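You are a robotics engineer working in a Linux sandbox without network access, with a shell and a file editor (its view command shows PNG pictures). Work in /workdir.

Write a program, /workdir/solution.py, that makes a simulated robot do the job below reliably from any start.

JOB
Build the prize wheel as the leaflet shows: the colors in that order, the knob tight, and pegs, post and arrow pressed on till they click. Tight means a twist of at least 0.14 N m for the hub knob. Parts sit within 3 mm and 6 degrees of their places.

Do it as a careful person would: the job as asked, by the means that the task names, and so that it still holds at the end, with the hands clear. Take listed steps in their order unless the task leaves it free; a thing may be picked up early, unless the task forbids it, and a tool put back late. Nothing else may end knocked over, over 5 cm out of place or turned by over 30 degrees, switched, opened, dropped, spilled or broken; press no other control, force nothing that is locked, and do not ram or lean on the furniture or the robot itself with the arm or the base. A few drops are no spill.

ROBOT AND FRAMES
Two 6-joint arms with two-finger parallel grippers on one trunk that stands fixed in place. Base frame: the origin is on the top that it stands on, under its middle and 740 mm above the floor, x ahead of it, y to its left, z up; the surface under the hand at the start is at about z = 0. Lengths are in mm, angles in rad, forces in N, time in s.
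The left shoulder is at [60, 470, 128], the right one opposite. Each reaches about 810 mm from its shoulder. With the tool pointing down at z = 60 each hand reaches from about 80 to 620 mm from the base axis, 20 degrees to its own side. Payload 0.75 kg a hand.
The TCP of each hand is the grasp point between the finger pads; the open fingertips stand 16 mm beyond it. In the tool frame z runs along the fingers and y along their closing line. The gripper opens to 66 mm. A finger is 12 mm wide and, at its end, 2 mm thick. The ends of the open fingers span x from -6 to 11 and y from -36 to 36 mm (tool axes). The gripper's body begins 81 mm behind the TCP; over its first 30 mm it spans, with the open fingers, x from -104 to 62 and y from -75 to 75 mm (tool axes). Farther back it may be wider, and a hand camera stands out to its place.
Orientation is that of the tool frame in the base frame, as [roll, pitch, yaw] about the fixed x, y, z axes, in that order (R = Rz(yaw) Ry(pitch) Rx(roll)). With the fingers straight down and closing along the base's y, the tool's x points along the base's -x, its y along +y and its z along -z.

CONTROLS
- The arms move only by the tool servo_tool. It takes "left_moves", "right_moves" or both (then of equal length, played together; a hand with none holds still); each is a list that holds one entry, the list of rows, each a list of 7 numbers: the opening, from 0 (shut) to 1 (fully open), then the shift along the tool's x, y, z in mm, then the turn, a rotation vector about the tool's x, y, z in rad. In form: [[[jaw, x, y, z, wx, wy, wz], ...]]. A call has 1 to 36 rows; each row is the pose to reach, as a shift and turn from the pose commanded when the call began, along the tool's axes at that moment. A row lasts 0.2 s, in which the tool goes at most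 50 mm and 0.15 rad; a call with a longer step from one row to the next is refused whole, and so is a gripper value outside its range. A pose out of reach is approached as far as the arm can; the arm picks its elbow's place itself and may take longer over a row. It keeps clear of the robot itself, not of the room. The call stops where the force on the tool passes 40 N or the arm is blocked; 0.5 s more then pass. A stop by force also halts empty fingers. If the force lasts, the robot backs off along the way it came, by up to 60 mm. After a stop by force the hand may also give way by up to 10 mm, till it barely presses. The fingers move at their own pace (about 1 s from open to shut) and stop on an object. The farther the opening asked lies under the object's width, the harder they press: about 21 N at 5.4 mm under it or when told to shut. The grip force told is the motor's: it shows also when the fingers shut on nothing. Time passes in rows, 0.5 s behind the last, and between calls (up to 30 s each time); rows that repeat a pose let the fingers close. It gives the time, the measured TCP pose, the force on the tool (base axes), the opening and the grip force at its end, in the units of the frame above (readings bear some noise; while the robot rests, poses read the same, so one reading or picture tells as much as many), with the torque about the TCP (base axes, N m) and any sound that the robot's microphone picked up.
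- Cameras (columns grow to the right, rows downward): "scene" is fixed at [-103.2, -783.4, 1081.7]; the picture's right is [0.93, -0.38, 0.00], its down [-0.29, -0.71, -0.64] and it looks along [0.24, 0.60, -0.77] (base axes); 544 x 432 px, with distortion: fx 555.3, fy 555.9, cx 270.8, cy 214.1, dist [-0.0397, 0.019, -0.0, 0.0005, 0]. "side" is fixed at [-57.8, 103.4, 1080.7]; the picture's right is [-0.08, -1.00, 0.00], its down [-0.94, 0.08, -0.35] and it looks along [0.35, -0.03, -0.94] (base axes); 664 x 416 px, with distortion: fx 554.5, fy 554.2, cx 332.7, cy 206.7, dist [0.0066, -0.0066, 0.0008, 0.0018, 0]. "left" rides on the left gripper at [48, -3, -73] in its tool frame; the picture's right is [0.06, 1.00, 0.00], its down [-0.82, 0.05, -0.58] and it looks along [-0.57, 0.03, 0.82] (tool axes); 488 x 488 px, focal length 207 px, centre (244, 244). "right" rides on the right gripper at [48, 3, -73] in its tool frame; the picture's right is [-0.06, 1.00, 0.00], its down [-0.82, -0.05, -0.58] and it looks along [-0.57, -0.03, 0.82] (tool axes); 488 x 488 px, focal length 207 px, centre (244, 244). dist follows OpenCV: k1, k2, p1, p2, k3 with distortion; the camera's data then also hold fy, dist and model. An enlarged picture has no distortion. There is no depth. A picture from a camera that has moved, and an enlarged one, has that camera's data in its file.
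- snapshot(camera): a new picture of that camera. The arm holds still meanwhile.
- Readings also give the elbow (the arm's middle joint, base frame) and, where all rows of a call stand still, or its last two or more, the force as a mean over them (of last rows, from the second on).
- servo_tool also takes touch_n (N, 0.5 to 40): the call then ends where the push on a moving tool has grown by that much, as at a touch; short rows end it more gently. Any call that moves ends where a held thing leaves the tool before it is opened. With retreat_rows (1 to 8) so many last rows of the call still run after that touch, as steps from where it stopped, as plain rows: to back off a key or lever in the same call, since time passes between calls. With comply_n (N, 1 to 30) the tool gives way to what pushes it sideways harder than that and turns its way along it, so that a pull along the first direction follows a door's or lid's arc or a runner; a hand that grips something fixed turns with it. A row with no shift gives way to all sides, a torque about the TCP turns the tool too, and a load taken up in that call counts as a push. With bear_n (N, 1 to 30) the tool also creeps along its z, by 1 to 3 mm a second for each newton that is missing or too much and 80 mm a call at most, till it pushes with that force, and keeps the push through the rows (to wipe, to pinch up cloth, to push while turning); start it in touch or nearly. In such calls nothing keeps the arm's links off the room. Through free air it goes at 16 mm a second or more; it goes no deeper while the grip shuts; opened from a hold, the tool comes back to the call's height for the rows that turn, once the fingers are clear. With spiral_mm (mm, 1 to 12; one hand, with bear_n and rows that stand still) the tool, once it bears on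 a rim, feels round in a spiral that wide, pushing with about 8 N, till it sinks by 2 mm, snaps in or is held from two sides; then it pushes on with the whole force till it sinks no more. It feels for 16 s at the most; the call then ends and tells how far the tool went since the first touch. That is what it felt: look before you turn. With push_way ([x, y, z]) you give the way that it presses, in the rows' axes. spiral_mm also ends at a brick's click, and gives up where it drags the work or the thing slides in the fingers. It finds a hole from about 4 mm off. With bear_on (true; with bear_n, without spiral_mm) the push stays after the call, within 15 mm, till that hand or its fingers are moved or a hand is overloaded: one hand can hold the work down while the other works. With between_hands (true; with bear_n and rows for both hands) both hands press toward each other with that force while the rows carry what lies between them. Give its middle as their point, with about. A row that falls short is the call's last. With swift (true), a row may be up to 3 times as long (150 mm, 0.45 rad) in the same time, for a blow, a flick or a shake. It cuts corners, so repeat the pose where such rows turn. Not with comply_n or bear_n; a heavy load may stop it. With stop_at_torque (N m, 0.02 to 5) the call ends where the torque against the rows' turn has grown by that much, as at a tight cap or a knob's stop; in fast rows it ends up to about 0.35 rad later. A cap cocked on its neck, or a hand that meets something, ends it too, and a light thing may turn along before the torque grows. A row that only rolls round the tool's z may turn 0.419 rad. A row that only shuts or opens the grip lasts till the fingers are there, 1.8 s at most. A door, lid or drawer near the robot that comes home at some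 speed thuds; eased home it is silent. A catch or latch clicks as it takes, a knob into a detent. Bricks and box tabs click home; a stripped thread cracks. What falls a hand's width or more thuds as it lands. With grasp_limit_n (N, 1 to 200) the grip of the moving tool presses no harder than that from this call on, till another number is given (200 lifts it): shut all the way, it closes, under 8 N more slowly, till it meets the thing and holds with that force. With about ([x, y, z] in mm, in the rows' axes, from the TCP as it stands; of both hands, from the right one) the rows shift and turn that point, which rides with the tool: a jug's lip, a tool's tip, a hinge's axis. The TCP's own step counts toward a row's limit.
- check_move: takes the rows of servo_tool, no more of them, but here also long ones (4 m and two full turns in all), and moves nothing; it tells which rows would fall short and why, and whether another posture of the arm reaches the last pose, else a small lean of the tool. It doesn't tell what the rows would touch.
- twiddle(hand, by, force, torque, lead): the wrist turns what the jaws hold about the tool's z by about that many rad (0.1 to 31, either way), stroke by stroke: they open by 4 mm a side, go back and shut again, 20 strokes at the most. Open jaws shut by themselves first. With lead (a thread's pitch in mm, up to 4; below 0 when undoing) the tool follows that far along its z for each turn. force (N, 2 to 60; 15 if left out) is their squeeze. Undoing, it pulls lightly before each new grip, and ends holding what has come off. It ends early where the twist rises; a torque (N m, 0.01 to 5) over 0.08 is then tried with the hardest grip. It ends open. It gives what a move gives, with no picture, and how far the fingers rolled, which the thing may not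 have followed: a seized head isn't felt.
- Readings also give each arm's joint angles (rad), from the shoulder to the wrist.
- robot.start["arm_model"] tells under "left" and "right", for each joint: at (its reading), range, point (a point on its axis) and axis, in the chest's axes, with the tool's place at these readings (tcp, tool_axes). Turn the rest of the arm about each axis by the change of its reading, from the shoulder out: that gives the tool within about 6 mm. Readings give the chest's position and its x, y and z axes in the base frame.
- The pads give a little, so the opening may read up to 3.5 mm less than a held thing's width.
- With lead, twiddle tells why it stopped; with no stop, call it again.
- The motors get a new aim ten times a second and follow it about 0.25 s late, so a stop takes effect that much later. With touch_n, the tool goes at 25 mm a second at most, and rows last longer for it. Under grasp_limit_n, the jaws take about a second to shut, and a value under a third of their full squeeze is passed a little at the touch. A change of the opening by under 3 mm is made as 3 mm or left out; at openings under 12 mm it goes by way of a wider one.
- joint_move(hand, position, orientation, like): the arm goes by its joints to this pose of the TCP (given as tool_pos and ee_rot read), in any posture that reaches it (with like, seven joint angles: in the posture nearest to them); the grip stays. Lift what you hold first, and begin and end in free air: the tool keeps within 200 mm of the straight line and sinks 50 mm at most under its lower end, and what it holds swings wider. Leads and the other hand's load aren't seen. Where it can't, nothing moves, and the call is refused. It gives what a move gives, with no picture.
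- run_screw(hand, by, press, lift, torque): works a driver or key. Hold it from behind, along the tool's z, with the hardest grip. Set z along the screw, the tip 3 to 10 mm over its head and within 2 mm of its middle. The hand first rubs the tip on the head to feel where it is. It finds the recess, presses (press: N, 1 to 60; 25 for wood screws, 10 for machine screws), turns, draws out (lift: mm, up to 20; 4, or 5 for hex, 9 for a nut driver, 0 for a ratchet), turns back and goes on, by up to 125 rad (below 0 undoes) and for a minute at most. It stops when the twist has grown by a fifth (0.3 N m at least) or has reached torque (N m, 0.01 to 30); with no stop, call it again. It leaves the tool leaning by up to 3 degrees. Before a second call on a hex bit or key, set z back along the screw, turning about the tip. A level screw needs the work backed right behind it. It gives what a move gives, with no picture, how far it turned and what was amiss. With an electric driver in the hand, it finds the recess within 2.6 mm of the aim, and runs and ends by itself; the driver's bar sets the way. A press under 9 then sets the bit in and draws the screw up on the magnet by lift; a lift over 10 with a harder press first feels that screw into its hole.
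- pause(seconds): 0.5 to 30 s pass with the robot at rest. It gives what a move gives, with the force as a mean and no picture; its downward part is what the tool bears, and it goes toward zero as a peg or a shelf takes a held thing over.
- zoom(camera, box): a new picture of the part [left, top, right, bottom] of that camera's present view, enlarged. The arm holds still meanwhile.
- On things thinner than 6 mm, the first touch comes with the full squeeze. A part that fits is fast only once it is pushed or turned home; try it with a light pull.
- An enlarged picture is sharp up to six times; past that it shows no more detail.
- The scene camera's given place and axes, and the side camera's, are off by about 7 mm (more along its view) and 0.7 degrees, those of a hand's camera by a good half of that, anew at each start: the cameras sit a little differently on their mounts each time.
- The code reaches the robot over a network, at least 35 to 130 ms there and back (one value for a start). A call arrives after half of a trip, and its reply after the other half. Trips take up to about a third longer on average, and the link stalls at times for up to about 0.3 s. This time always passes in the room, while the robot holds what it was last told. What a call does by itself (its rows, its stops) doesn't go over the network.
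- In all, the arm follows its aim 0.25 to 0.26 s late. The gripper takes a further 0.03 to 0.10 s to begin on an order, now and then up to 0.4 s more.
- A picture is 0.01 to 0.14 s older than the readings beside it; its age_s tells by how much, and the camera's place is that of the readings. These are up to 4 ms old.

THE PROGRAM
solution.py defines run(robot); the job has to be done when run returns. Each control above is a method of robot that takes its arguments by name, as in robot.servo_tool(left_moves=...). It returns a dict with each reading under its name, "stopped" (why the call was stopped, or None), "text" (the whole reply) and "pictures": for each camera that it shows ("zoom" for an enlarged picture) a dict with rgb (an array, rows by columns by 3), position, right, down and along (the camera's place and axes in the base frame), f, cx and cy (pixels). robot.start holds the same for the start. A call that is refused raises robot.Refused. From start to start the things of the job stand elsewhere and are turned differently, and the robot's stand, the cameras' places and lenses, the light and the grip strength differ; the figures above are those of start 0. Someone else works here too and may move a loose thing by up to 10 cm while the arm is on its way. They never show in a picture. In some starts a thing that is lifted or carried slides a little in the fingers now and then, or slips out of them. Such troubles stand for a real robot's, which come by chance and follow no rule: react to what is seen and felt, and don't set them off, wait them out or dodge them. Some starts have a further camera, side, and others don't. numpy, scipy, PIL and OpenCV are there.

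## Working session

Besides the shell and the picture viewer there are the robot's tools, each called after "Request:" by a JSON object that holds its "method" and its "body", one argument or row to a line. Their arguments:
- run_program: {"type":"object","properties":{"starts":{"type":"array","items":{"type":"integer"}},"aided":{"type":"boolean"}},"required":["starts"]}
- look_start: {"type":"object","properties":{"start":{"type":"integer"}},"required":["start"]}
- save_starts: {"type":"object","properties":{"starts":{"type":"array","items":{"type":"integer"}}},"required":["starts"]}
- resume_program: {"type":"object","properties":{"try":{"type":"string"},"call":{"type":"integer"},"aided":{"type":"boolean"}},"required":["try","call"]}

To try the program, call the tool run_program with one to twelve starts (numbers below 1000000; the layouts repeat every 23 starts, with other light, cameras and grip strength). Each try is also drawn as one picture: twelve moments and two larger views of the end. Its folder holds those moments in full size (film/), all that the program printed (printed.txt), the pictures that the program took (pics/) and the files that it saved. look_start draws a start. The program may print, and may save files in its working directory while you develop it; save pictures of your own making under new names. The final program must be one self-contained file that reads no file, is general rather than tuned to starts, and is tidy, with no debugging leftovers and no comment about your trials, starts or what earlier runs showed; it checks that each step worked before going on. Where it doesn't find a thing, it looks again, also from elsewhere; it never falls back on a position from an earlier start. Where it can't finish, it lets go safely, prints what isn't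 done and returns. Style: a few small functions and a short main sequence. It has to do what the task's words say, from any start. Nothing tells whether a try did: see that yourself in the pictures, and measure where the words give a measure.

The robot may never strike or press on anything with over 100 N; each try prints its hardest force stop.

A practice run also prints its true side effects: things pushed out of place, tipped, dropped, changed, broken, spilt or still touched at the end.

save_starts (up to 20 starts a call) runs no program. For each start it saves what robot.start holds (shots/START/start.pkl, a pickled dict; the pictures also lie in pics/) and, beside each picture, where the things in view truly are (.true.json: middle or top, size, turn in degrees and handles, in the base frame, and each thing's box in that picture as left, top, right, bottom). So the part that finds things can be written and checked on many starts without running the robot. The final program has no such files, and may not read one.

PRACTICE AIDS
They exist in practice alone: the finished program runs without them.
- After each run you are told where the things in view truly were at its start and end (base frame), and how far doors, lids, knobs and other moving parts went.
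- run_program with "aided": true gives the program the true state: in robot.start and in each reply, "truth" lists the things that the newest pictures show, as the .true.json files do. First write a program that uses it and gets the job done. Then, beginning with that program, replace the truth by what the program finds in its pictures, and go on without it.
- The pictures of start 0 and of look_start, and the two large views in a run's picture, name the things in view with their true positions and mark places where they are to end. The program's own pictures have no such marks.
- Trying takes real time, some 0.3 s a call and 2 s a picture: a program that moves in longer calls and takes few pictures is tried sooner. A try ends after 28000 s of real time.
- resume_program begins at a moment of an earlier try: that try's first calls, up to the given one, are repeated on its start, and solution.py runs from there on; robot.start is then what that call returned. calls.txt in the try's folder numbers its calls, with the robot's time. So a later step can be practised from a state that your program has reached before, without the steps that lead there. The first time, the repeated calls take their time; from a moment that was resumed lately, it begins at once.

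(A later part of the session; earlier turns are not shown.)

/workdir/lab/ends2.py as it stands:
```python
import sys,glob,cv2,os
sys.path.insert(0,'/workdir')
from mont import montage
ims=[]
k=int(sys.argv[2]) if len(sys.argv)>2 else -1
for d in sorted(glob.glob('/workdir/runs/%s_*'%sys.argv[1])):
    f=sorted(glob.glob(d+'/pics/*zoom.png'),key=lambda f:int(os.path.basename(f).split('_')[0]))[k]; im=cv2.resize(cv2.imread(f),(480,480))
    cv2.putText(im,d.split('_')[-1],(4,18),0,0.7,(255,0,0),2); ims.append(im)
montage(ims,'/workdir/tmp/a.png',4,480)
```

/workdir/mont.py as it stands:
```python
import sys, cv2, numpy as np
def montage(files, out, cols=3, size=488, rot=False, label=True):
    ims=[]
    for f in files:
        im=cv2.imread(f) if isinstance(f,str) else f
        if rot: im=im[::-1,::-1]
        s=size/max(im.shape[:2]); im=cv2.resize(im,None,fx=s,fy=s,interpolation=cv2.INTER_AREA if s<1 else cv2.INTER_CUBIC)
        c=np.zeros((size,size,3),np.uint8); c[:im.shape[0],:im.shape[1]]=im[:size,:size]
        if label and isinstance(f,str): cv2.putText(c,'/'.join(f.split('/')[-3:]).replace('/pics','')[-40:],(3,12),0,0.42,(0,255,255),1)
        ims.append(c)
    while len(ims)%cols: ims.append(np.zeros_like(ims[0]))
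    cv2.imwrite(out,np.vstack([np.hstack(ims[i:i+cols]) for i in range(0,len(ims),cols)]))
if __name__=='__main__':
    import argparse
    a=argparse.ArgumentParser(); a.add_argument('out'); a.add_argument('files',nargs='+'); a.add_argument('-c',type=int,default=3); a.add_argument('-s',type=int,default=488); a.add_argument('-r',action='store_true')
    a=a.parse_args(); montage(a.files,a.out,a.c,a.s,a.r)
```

View /workdir/tmp/a.png

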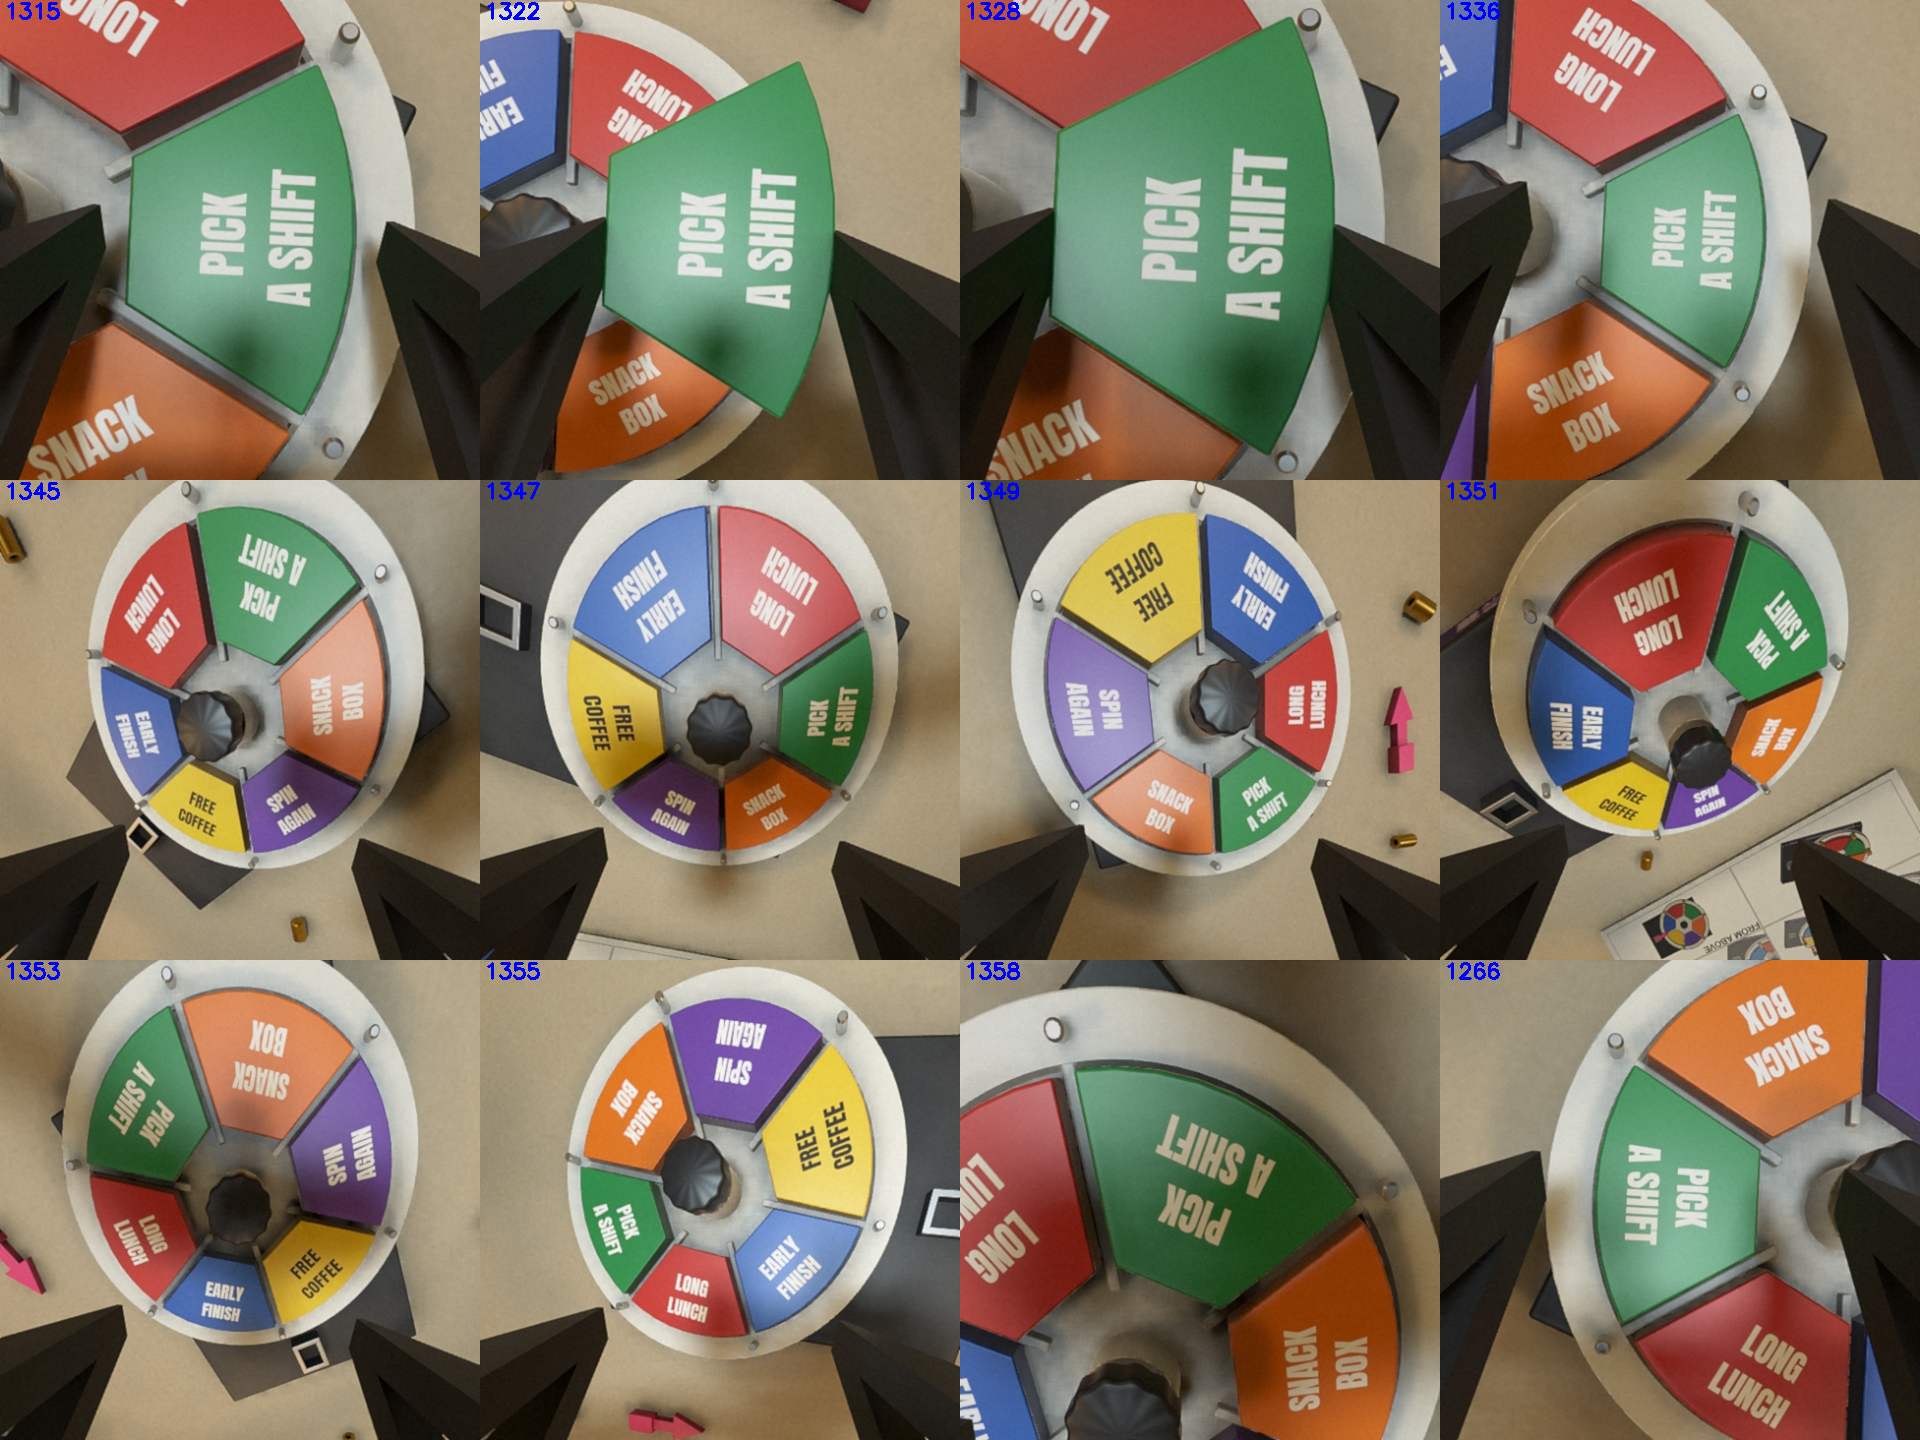

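```bash
cd /workdir && ls runs/056_start129/pics | grep png | sort -n | head -60 | tr '\n' ' '; cat lab/s11.py; cat src/d_model.py; head -90 runs/056_start129/calls.txt | awk '{printf "%s:%s ", $1,$4}'
```

```text
000_left.png 000_right.png 000_scene.png 000_side.png 006_left.png 009_left.png 011_left.png 014_left.png 016_left.png 019_left.png 021_left.png 025_right.png 028_right.png 030_right.png 033_right.png 035_right.png 038_right.png 040_right.png 044_left.png 047_left.png 049_left.png 052_left.png 055_left.png 057_left.png 063_right.png 065_right.png 068_right.png 070_right.png 073_right.png 075_right.png 078_zoom.png 082_zoom.png 086_zoom.png 090_zoom.png 108_zoom.png 111_zoom.png 119_zoom.png 121_zoom.png 122_zoom.png 124_zoom.png 125_zoom.png 136_zoom.png 138_zoom.png 141_zoom.png 148_zoom.png 150_zoom.png 151_zoom.png 153_zoom.png 154_zoom.png 173_zoom.png 179_zoom.png 182_zoom.png 190_zoom.png 192_zoom.png 198_zoom.png 202_zoom.png 208_zoom.png 210_zoom.png 211_zoom.png 213_zoom.png from lib import *
import re, multiprocessing as mp
def one(run):
    log=newlog(run); first=min(int(f.split('_')[-1][:-4]) for f in glob.glob(rundir(run)+'/ck_*.pkl')); b=offline(run,first)
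    old=[t for t in b.things]; arms={a.name:a for a in b.arms}; views=[]
    for c in sorted(log):
        if c>first: break
        m,a,r=log[c]
        if m=='snapshot': views.append(View(pic(r),arms[a['camera']]))
        elif m!='zoom':
            for n in arms: arms[n].q=qread(n,r); arms[n].width=r[n+'_gripper_width']
    b.things=[old[0]]; board=SHAPES['leaflet'],b.leaflet[1]; out=[]
    for kind,count in list(PARTS.items())[1:]:
        F=search(views,kind,b.solids()+[board],count+4); row=[]
        for t in F:
            true=any(o.kind==kind and norm(o.middle-t.middle)<10 for o in old)
            row.append('%s%.2f'%('' if true else '!(%d,%d)'%tuple(t.middle[:2]),t.share))
        b.things+=[t for t in F if any(o.kind==kind and norm(o.middle-t.middle)<10 for o in old)]
        out.append(kind[:2]+':'+','.join(row)+(' MISSING' if len(b.all(kind))<count else ''))
    return run+' '+' | '.join(out)
if __name__=='__main__':
    cv2.setNumThreads(1)
    runs=[d.split('/')[-1] for d in sorted(glob.glob('/workdir/runs/052_*')+glob.glob('/workdir/runs/046_start[134]*'))]
    with mp.Pool(4) as p:
        for r in p.imap(one,runs): print(r,flush=True)


# ---------------------------------------------------------------- where an arm truly is

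class Model:
    """An arm's errors: joint offsets, sag of shoulder and elbow, the place of its foot and camera, its fingers' length."""

    SPREAD = np.repeat([0.035, 0.012, 4.0, 0.008, 4.0, 0.009], [6, 2, 3, 3, 3, 3])

    def __init__(self, name):
        self.name, self.errors, self.longer = name, np.zeros(len(self.SPREAD)), 0.0

    @property
    def mount(self):
        return pose(-Z * self.longer) @ nudge(CAMERA[self.name], self.errors[14:])

    @property
    def limits(self):
        """The lowest and highest joint readings that keep the joints off their stops."""
        return LIMITS + [0.05 - np.minimum(self.errors[:6], 0), -0.05 - np.maximum(self.errors[:6], 0)]

    def tool(self, q):
        q = q + self.errors[:6] + np.r_[0, self.errors[6:8] * (q[1:3] - (0.4, 1.0)), 0, 0, 0]
        return self.foot() @ forward(self.name, q) @ pose(Z * self.longer)

    def foot(self):
        return pose(shoulder(self.name) + self.errors[8:11], self.errors[11:14]) @ pose(-shoulder(self.name))

    def joints(self, tool):
        """The joint readings at which the tool truly has this pose; None out of reach."""
        q = backward(self.name, inv(self.foot()) @ tool @ pose(-Z * self.longer))
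        if q is not None:
            q = q - self.errors[:6]
            q[1:3] = (q[1:3] + self.errors[6:8] * (0.4, 1.0)) / (1 + self.errors[6:8])
        return q


class Sighting:
    """Where a thing that lies still was seen, in the frame of the camera that saw it."""

    def __init__(self, view, key, found):
        self.arm, self.q, self.key, self.seen = view.arm, view.q, key, inv(view.camera) @ found.pose
        axes = np.kron(np.eye(2), found.pose[:3, :3])
        spread = axes.T @ inv(found.info + np.diag([1e-3] * 3 + [10.0] * 3)) @ axes
        self.weight = np.linalg.cholesky(inv(spread + np.diag([0.25] * 3 + [0.0012] * 3) ** 2)).T

    def miss(self, model, where):
        off = inv(model.tool(self.q) @ model.mount @ self.seen) @ where
        return self.weight @ np.r_[off[:3, 3], cv2.Rodrigues(off[:3, :3])[0][:, 0]]


def adjust(models, sightings, places):
    """Fits the arms' errors and the flat places of the things to the sightings; returns the new places."""
    size, first = len(Model.SPREAD), len(models) * len(Model.SPREAD)
    x = np.concatenate([model.errors / Model.SPREAD for model in models.values()] +
                       [[*place[:2, 3], yaw_of(place)] for place in places])
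    prior = np.diag(np.where(np.arange(len(x)) < first, 1.0, 1e-9))

    def miss(sighting, values):
        models[sighting.arm].errors = values[:size] * Model.SPREAD
        return sighting.miss(models[sighting.arm], flat(*values[size:]))

    for scale in (30, 20, 12, 8, 5, 4, 3, 3):
        info, pull = prior.copy(), -prior @ x * (np.arange(len(x)) < first)
        for sighting in sightings:
            own = np.r_[size * list(models).index(sighting.arm) + np.arange(size), first + 3 * sighting.key + np.arange(3)]
            now = miss(sighting, x[own])
            slopes = np.array([miss(sighting, x[own] + step) - now for step in np.eye(size + 3) * 1e-4]) * 1e4
            weight = 1 / (1 + (norm(now) / scale) ** 2)
            info[np.ix_(own, own)] += weight * slopes @ slopes.T
            pull[own] -= weight * slopes @ now
        x += np.linalg.solve(info, pull)
    for model, errors in zip(models.values(), x[:first].reshape(-1, size)):
        model.errors = errors * Model.SPREAD
    dbg('sigma', np.sqrt(np.diag(inv(info)))[:first].reshape(2, -1)[:, 14:17] * 4)  #D
    return [flat(*place) for place in x[first:].reshape(-1, 3)]
1:joint_move 2:joint_move 3:servo_tool 4:servo_tool 5:snapshot 6:servo_tool 7:snapshot 8:servo_tool 9:snapshot 10:servo_tool 11:snapshot 12:servo_tool 13:snapshot 14:servo_tool 15:snapshot 16:servo_tool 17:snapshot 18:servo_tool 19:servo_tool 20:snapshot 21:servo_tool 22:snapshot 23:servo_tool 24:snapshot 25:servo_tool 26:snapshot 27:servo_tool 28:snapshot 29:servo_tool 30:snapshot 31:servo_tool 32:snapshot 33:servo_tool 34:servo_tool 35:snapshot 36:servo_tool 37:snapshot 38:servo_tool 39:snapshot 40:servo_tool 41:snapshot 42:servo_tool 43:snapshot 44:servo_tool 45:snapshot 46:servo_tool 47:servo_tool 48:servo_tool 49:snapshot 50:servo_tool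 51:snapshot 52:servo_tool 53:snapshot 54:servo_tool 55:snapshot 56:servo_tool 57:snapshot 58:servo_tool 59:snapshot 60:servo_tool 61:zoom 62:servo_tool 63:servo_tool 64:zoom 65:servo_tool 66:servo_tool 67:zoom 68:servo_tool 69:servo_tool 70:zoom 71:servo_tool 72:servo_tool 73:servo_tool 74:servo_tool 75:servo_tool 76:servo_tool 77:servo_tool 78:servo_tool 79:servo_tool 80:servo_tool 81:servo_tool 82:servo_tool 83:servo_tool 84:servo_tool 85:zoom 86:servo_tool 87:servo_tool 88:zoom 89:servo_tool 90:servo_tool 
```

```bash
cd /workdir && cmp solution.py bak/solution_055.py && echo same; cd lab && python3 ends2.py 056 -3; ls -la /workdir/tmp/a.png; cat /workdir/runs/056_start129/printed.txt | tail -40
```

```text
same
-rw-r--r-- 1 agent agent 3964905 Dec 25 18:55 /workdir/tmp/a.png
trouble with the green wedge: the green wedge is not on its seat
trouble with the green wedge: the green wedge is not on its seat
trouble with the green wedge: no hand gets at the green wedge
trouble with the green wedge: no hand gets at the green wedge
trouble with the green wedge: the green wedge is not on its seat
trouble with the green wedge: the green wedge is not on its seat
trouble with the green wedge: the green wedge is not on its seat
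trouble with the green wedge: the green wedge is not on its seat
not done: 1 x wedge
not done: 6 x peg
not done: 1 x post
not done: 1 x arrow
```

```bash
cd /workdir && ls src && wc -l src/* && cat src/j_hands.py
```

```text
a_geo.py
b_shapes.py
c_fit.py
d_model.py
e_arm.py
f_find.py
g_room.py
h_plan.py
i_bench.py
j_hands.py
k_steps.py
l_main.py
   109 src/a_geo.py
   128 src/b_shapes.py
   180 src/c_fit.py
    76 src/d_model.py
   219 src/e_arm.py
   249 src/f_find.py
   130 src/g_room.py
   133 src/h_plan.py
   220 src/i_bench.py
   337 src/j_hands.py
   213 src/k_steps.py
   150 src/l_main.py
  2144 total


# ---------------------------------------------------------------- looking closely

DISC_HEIGHT = 30.6


def hiders(bench, thing, *without):
    """The solids that may hide a thing from a camera."""
    return [solid for solid in bench.solids(thing, *without)[len(FIXTURES):] if norm(solid[1][:2, 3] - thing.middle[:2]) < 220]


def look_past(arm, centre, size):
    """A picture in which the held thing is masked."""
    view = arm.look(centre, size)
    for prism in arm.held.shape:
        view.cover(view.free, apply(arm.tool @ arm.carried, prism.points), 4)
    return view


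def first_good(results, enough=0.8):
    """The first of some fits that is clearly right, or else the best."""
    best = None
    for result in results:
        best = max(best or result, result, key=Fit.merit)
        if best.share > enough or best.total < 10:
            break
    return best


def around(where, distance):
    return [where] + [pose((*shift, 0)) @ where for shift in ring(distance, 6)]


def examine(bench, view, thing):
    """Corrects the place of a loose thing by a close view; tells whether it is there."""
    slack = (4, 4, *((2.5, 0.1, 0.1) if thing.rest is None else (0.4, 0.003, 0.003)), 0.001 if thing.kind == "bearing" else 0.2)
    result = first_good(settle([view], thing.kind, guess, hiders(bench, thing), slack, 5) for guess in around(thing.levelled, 6))
    dbg('examine', thing, result.count, round(result.share, 2), gap(thing.pose, result.pose))  #D
    there = result.share > (0.8 if thing.kind == "peg" and thing.rest is None else 0.68) and result.count > 20
    if there:
        thing.pose = result.pose
    return there


def verify(bench, thing):
    """Looks at a loose thing from close above; tells whether it is there."""
    views = (bench.view(arm, thing.middle, 215, size=extent(thing.kind)[1] + 40) for arm in bench.nearest(thing.middle))
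    view = next(filter(None, views), None)
    there = view is not None and examine(bench, view, thing) and looks_right([view], thing)
    return there and all(other is thing or norm(thing.middle - other.middle) > 8 for other in bench.things)


def check_hold(arm):
    """Measures how the held thing sits between the fingers; tells whether it was seen there."""
    thing, tips, expected = arm.held, arm.tool @ pose(TIPS), arm.tool @ arm.grasp
    view = arm.look(apply(expected, extent(thing.kind)[0]), extent(thing.kind)[1] + 18)
    slack, worth = ((0.7, 1.5, 0.7, 0.04, 0.03, 0.05), 20) if thing.kind in SNAP_FITS else ((0.7, 1, 0.7, 0.015, 0.015, 0.05), 2)
    prior = belief(expected, slack, tips)

    def attempt(x=0, z=0, turn=0, reach=4.0):
        guess = tips @ pose((x, 0, z), Y * turn) @ inv(tips) @ expected
        return fit_part([view], thing.kind, guess, (2.5, 0.8, 2.5, 0.01, 0.12, 0.04), reach, pivot=tips)

    result = first_good((attempt(reach=reach) for reach in (2.2, 4)), 0.87)
    if result.share < 0.87 or result.tempered(expected, prior, worth) is None:
        drop = -tips[2, [0, 2]] * extent(thing.kind)[0][2]
        slides = itertools.product([(0, 0), *ring(6, 4), 0.4 * drop, 0.7 * drop], (0, 0.2, -0.2, 0.45, -0.45, 0.8, -0.8))
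        result = max([result] + [attempt(*shift, turn) for shift, turn in slides], key=Fit.merit)
    steady = result.tempered(expected, prior, worth)
    carried = inv(arm.tool) @ (result.pose if steady is None else steady)
    dbg('hold', thing, result.count, round(result.share, 2), gap(arm.grasp, carried), arm.width, 'SLID' * (steady is None))  #D
    if result.share < 0.65:
        return False
    arm.carried = carried
    if steady is None:
        slide = pose(-TIPS) @ carried @ inv(arm.grasp) @ pose(TIPS)
        arm.grasp = pose(TIPS + slide[:3, 3] * (1, 0, 1), turn_of(slide) * Y) @ pose(-TIPS) @ arm.grasp
    return steady is not None or result.share > 0.85


def locate(bench, views, thing, slack):
    """Corrects the place of the base or the mounted disc; tells whether the views show it there."""
    base = bench.all("base")[0]
    base.pose = base.levelled
    if thing.parent:
        thing.place = flat(*AXLE, yaw_of(thing.place), DISC_HEIGHT)
    riders = [rider for rider in bench.things if rider.parent is thing]
    slacks, solids = (slack, slack, 0.7, 0.005, 0.005, 0.01 * slack), [(rider.shape, rider.place) for rider in riders]
    turns = sorted(np.linspace(-0.2, 0.2, 10), key=abs) if thing is base and slack > 1 else ()
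    swung = [base.pose @ flat(*AXLE, turn) @ inv(flat(*AXLE)) for turn in turns]
    result = first_good(fit_part(views, thing.kind, guess, slacks, 2 + 1.5 * slack, hiders(bench, thing, *riders), riders=solids)
                        for guess in around(thing.pose, 4 * slack) + swung)
    dbg('locate', thing, result.count, round(result.share, 2), gap(thing.pose, result.pose))  #D
    there = result.share > 0.55 and result.count > 20
    if there:
        base.pose = pose(gap(thing.pose, result.pose)[:3]) @ base.pose
        thing.pose = result.pose
    return there


def is_askew(kind, off, sharp):
    """Whether a part is too far off its seat; one view tells its height and tilt less sharply than several."""
    off, limits = np.r_[off[:2], max(off[2], 0), off[3:]], [2.6, 2.6, 2.5, 0.11, 0.11, np.inf]
    if kind == "wedge":
        off, limits = off - (0.5, 0, 0, 0, 0.025, 0), [2.2, 1.9, 2.4, 0.06, 0.07, 0.04]
    return (abs(off) > np.maximum(limits, 0 if sharp else (0, 0, 4.5, 0.11, 0.11, 0))).any()


def check_seat(bench, views, thing):
    """Counts a part as mounted if the views show it on the seat that it was brought to, and as loose if not."""
    (parent, seat), before = thing.seat, thing.pose
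    thing.parent, thing.place = parent, raised(seat, thing.thread)
    result = first_good(fit_part(views, thing.kind, guess, (2, 2, 1.5, 0.05, 0.05, 0.05), 4, hiders(bench, thing))
                        for guess in around(thing.pose, 5) + [raised(thing.pose, 5)])
    off = gap(np.eye(4), inv(thing.pose) @ result.pose)
    there = result.share > (0.4 if thing.kind == "knob" else 0.55 if len(views) > 2 else 0.7) and looks_right(views, thing)
    dbg('seat', thing, result.count, round(result.share, 2), off, there)  #D
    if there and thing.kind == "knob" and norm(off[:2]) < 3:
        thing.thread = max(thing.thread + off[2] * (abs(off[2]) > 1.5), 0)
    elif not there or is_askew(thing.kind, off, len(views) > 2):
        thing.parent, thing.place, thing.rest = None, result.pose if there else before, None if there else thing.rest
    elif thing.kind == "disc":
        thing.pose = result.pose
    return thing.parent is not None


# ---------------------------------------------------------------- looking for what is not where it was

LEVELS = PLATE_TOP, DISC_HEIGHT + 9, DISC_HEIGHT + 21


def candidates(bench, views, thing, spot):
    """What may be a thing around a spot, lying in any of its ways on the table or on the wheel."""
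    riders, wheel = [rider for rider in bench.things if rider.parent is thing], bench.all("base")[0].middle[:2]
    solids = bench.solids(thing, *riders) + [(SHAPES["leaflet"], bench.leaflet[1])]
    places = [(spot, 240, 0)] + [(wheel, 160, level) for level in LEVELS if norm(spot - wheel) < 130 and thing.kind != "base"]
    for (centre, radius, level), way in itertools.product(places, range(len(RESTS[thing.kind]))):
        for found in search(views, thing.kind, solids, 3, np.clip([centre - radius, centre + radius], *TABLE), 0.7, way, level):
            if thing.kind != "wedge" or same_hue(found.hue, thing.hue):
                yield found


def find_again(bench, thing):
    """Looks for a thing first nearby, then on the wheel and all over the table, and makes sure of it from close by."""
    last, wheel = (np.clip(other.middle[:2], *TABLE) for other in (thing, bench.all("base")[0]))
    looks = [(bench.nearest(np.r_[spot, 0])[0], spot, yaw, 340) for spot in (last, wheel) for yaw in (0, 1.4, -1.4)]
    looks += [(arm, np.array([x, y * SIDE[arm.name]]), 0, 0) for spots in (SURVEY, SECOND_SURVEY) for arm in bench.arms for x, y in spots]
    before, views, tried = (thing.pose, thing.rest), [], []
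    for arm, spot, yaw, size in looks:
        views += filter(None, [bench.view(arm, (*spot, 0), 300, yaw, size=size * (thing.kind not in ("base", "disc")))])
        for found in sorted(candidates(bench, views[-3:], thing, spot), key=lambda found: -found.share):
            mark = np.r_[found.middle, 10 * found.pose[2, 2]]
            if sum(norm(mark - other) < 6 for other in tried) < 1 + (found.share > 0.85):
                tried.append(mark)
                thing.pose, thing.rest = found.pose, found.rest
                dbg('found again?', thing, last, found.middle, found.share)  #D
                if verify(bench, thing):
                    return
                thing.pose, thing.rest = before
    uncover = apply(flat(0, 0, 2 * SIXTH), bench.slid) if norm(bench.slid) > 20 else bench.hub - thing.middle
    raise Trouble(f"the {thing} is lost", uncover if norm(last - wheel) < 300 else None)


def match_colours(views, disc, wedges):
    """Counts the disc's turn in whole pockets by the colours of the wedges on it."""
    def miss(place):
        disc.place = place
        return sum(min(hue_gap(hue, wedge.hue) + 40 * (saturation < 0.3), 40) for wedge in wedges for hue, saturation, _ in [tint(views, wedge)])

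    disc.place = min([disc.place @ flat(0, 0, k * SIXTH) for k in range(6)], key=miss)


def look_over(bench, parts):
    """Finds the wheel anew with an empty hand, and checks the seats of these parts."""
    base, disc = bench.all("base")[0], bench.all("disc")[0]
    arm = bench.nearest(bench.hub)[0]
    views = list(filter(None, [bench.view(arm, bench.hub + Z * 30, 240, *angles, size=300) for angles in ANGLES]))
    seen = disc.parent and locate(bench, views, disc, 3)
    if not locate(bench, views, base, 3) and not seen:
        return find_again(bench, base)
    if seen:
        locate(bench, views, disc, 1)
        match_colours(views, disc, [wedge for wedge in bench.all("wedge") if wedge.parent])
    for part in parts:
        if part.seat:
            check_seat(bench, views, part)


# ---------------------------------------------------------------- taking and placing

def come_down(arm, tool):
    arm.play(column(arm, tool, 10)[::-1] + [arm.model.joints(tool)])


def go_up(arm):
    arm.play(column(arm, arm.model.tool(arm.goal), 8))


def moved(before, after):
    step = gap(before, after)
    return norm(step[:3]) > 5 or norm(step[3:]) > 0.2


def approach(bench, thing, parent, seats):
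    """Brings an open hand close over a thing, following it if it has moved; returns the plan for it."""
    for _ in range(6):
        room = bench.room(thing)
        picks = {(arm, grip): pick for (arm, grip), pick in pick_options(room, bench.arms, thing).items()
                 if arm.is_allowed(pick[1] @ grip.tool, grip.opening())}
        if not picks:
            if not verify(bench, thing):
                find_again(bench, thing)
            elif not (2 < norm(bench.to_plate(thing)) < 45 and slide_wheel(bench, bench.to_plate(thing))):
                drag(bench, thing)
            continue
        targets = [parent.pose @ seat for seat in seats]
        arm, grip, target, final = plan(room, bench.arms, thing, picks, targets, room if seats else bench.room_with_wheel())
        thing.pose = picks[arm, grip][1]
        planned, size, arm.jaw = thing.pose, extent(thing.kind)[1] + 20, OPEN
        bench.travel(arm, planned @ grip.tool)
        there = examine(bench, arm.look(thing.middle, size), thing)
        if there and not moved(planned, thing.pose):
            arm.grip(grip.opening())
            tool = thing.pose @ grip.tool
            top = max(apply(thing.pose, prism.points)[:, 2].max() for prism in thing.shape)
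            come_down(arm, raised(tool, top + 10 - apply(tool, TIPS)[2]))
            there = examine(bench, arm.look(thing.middle, size), thing)
            if there and not moved(planned, thing.pose):
                return arm, grip, target, final
        if not there:
            find_again(bench, thing)
            thing.shunned += [(arm, grip)] * (not moved(planned, thing.pose))
    raise Trouble(f"no hand gets at the {thing}")


def take(arm, thing, grip):
    """Picks a thing up from close over it."""
    arm.hover(thing.pose @ grip.tool, TIPS, 0.8)
    arm.sink(thing.pose @ grip.tool, TIPS)
    arm.grip(0)
    dbg('grip', arm.width, arm.reply[arm.name + '_grip_force'])  #D
    if abs(arm.width - grip.width + 1) > 4:
        raise Trouble(f"the fingers missed the {thing}")
    carried = inv(arm.tool) @ thing.pose
    arm.carried = arm.grasp = pose(-Y * (carried @ grip.tool)[1, 3]) @ carried
    arm.held, arm.hold, arm.clicked, thing.seat = thing, grip, False, None
    go_up(arm)
    if not check_hold(arm):
        raise Trouble(f"the {thing} sits badly in the hand")


def let_go(arm, leeway):
    """Opens the fingers and lifts the hand."""
    if arm.held:
        arm.held.pose, arm.held = arm.tool @ arm.carried, None
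    arm.grip(max(arm.jaw, arm.width + 2 + leeway))
    go_up(arm)


def lower_and_let_go(bench, arm, tool):
    """Comes down with the tool turned as in a pose till the held thing stands, and lets it go."""
    tool = raised(tool, -bench.room().spare(apply(tool, np.r_[finger_points(arm.width), arm.load]), 0))
    come_down(arm, raised(tool, 8))
    arm.glide(raised(tool, -1.5), 2.5)
    let_go(arm, 10)


def set_down(bench, arm, where):
    """Sets the held thing on the table, allowing for how it sits in the hand if the arm can."""
    thing, tool = arm.held, where @ arm.hold.tool
    bench.travel(arm, tool)
    if check_hold(arm) and bench.room().cost(arm, arm.model.joints(raised(where @ inv(arm.carried), 6)), arm.width) < np.inf:
        tool = where @ inv(arm.carried)
    lower_and_let_go(bench, arm, tool)
    thing.pose, thing.rest, thing.seat, thing.in_the_way = where, rest_of(thing.kind, where), None, False


def put_aside(bench, arm):
    """Sets the held thing down on a free spot."""
    where = stopover(bench.room(), arm.held, {(arm, arm.hold): 0}, {(arm, arm.hold): 0})[3]
    if where is None:
        raise Trouble(f"there is no room for the {arm.held}")
    set_down(bench, arm, where)


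def way_out(room, thing):
    """A short shift that slides a thing toward a roomy spot, out of what it lies under and into nothing else."""
    spots, spare = room.free_spots(extent(thing.kind)[1] / 2)
    outline = np.concatenate([apply(thing.pose, prism.points) for prism in thing.shape])
    depths = cv2.distanceTransform((room.heights > 0).astype(np.uint8), cv2.DIST_L2, 3)
    ways = np.insert(spots - thing.middle[:2], 2, 0, 1)
    for way in ways[np.argsort(norm(ways) - 2 * np.clip(spare, 0, 25) + 1000 * (norm(ways) < 30))][:200]:
        overlaps = [depths[room.cells(outline + way * share)].sum() for share in (0, *np.linspace(15 / norm(way), 1, 12))]
        if np.diff(overlaps).max() <= 0:
            return way * min(65 / norm(way), 1)
    raise Trouble(f"there is no room for the {thing}")


def drag(bench, thing):
    """Presses the shut fingertips on a thing that they can't take, on its middle if they can, and draws it into the open."""
    room, own, costs = bench.room(thing), Room([thing.solid]), []
    way = way_out(room, thing)
    for share in (0, 0.15, 0.25):
        spot = thing.middle * (1, 1, 0) + way / norm(way) * share * extent(thing.kind)[1]
        grips = upright_grips(spot - Z * (2 + own.spare(spot[None], 7)), [(yaw, 0) for yaw in TURNS[::2]])
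        costs += [(sum(hold_cost(room, arm, where, grip, 0, 25) for where in (np.eye(4), pose(way))) + grip.cost + 30 * share,
                   arm, grip.tool) for arm in bench.arms for grip in grips]
    for cost, arm, tool in sorted(costs, key=cheapest):
        if cost < np.inf and arm.is_allowed(tool, 0):
            dbg('drag', thing, arm.name, cost, way, tool[:3, 2])  #D
            arm.jaw = 0
            bench.travel(arm, tool)
            come_down(arm, raised(tool, 8))
            arm.glide(tool, 2.5)
            arm.glide(pose(way) @ tool, 4, push=6)
            go_up(arm)
            thing.pose = pose(way) @ thing.pose
            return
    raise Trouble(f"no hand can reach the {thing}")


def free_hands(bench):
    """Lifts the hands after a trouble, and puts aside what they still hold."""
    for arm in bench.arms:
        thing = arm.held
        arm.relax()
        if thing and arm.width > min(grip.width for grip in GRIPS[thing.kind]) - 5:
            go_up(arm)
            put_aside(bench, arm)
        else:
            let_go(arm, 4)
            if thing and bench.room(thing).spare(thing.pose[None, :3, 3], 7) > 12:
                thing.rest = usual_rest(thing.kind)
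                thing.pose = thing.levelled
            elif thing:
                thing.rest = None
```

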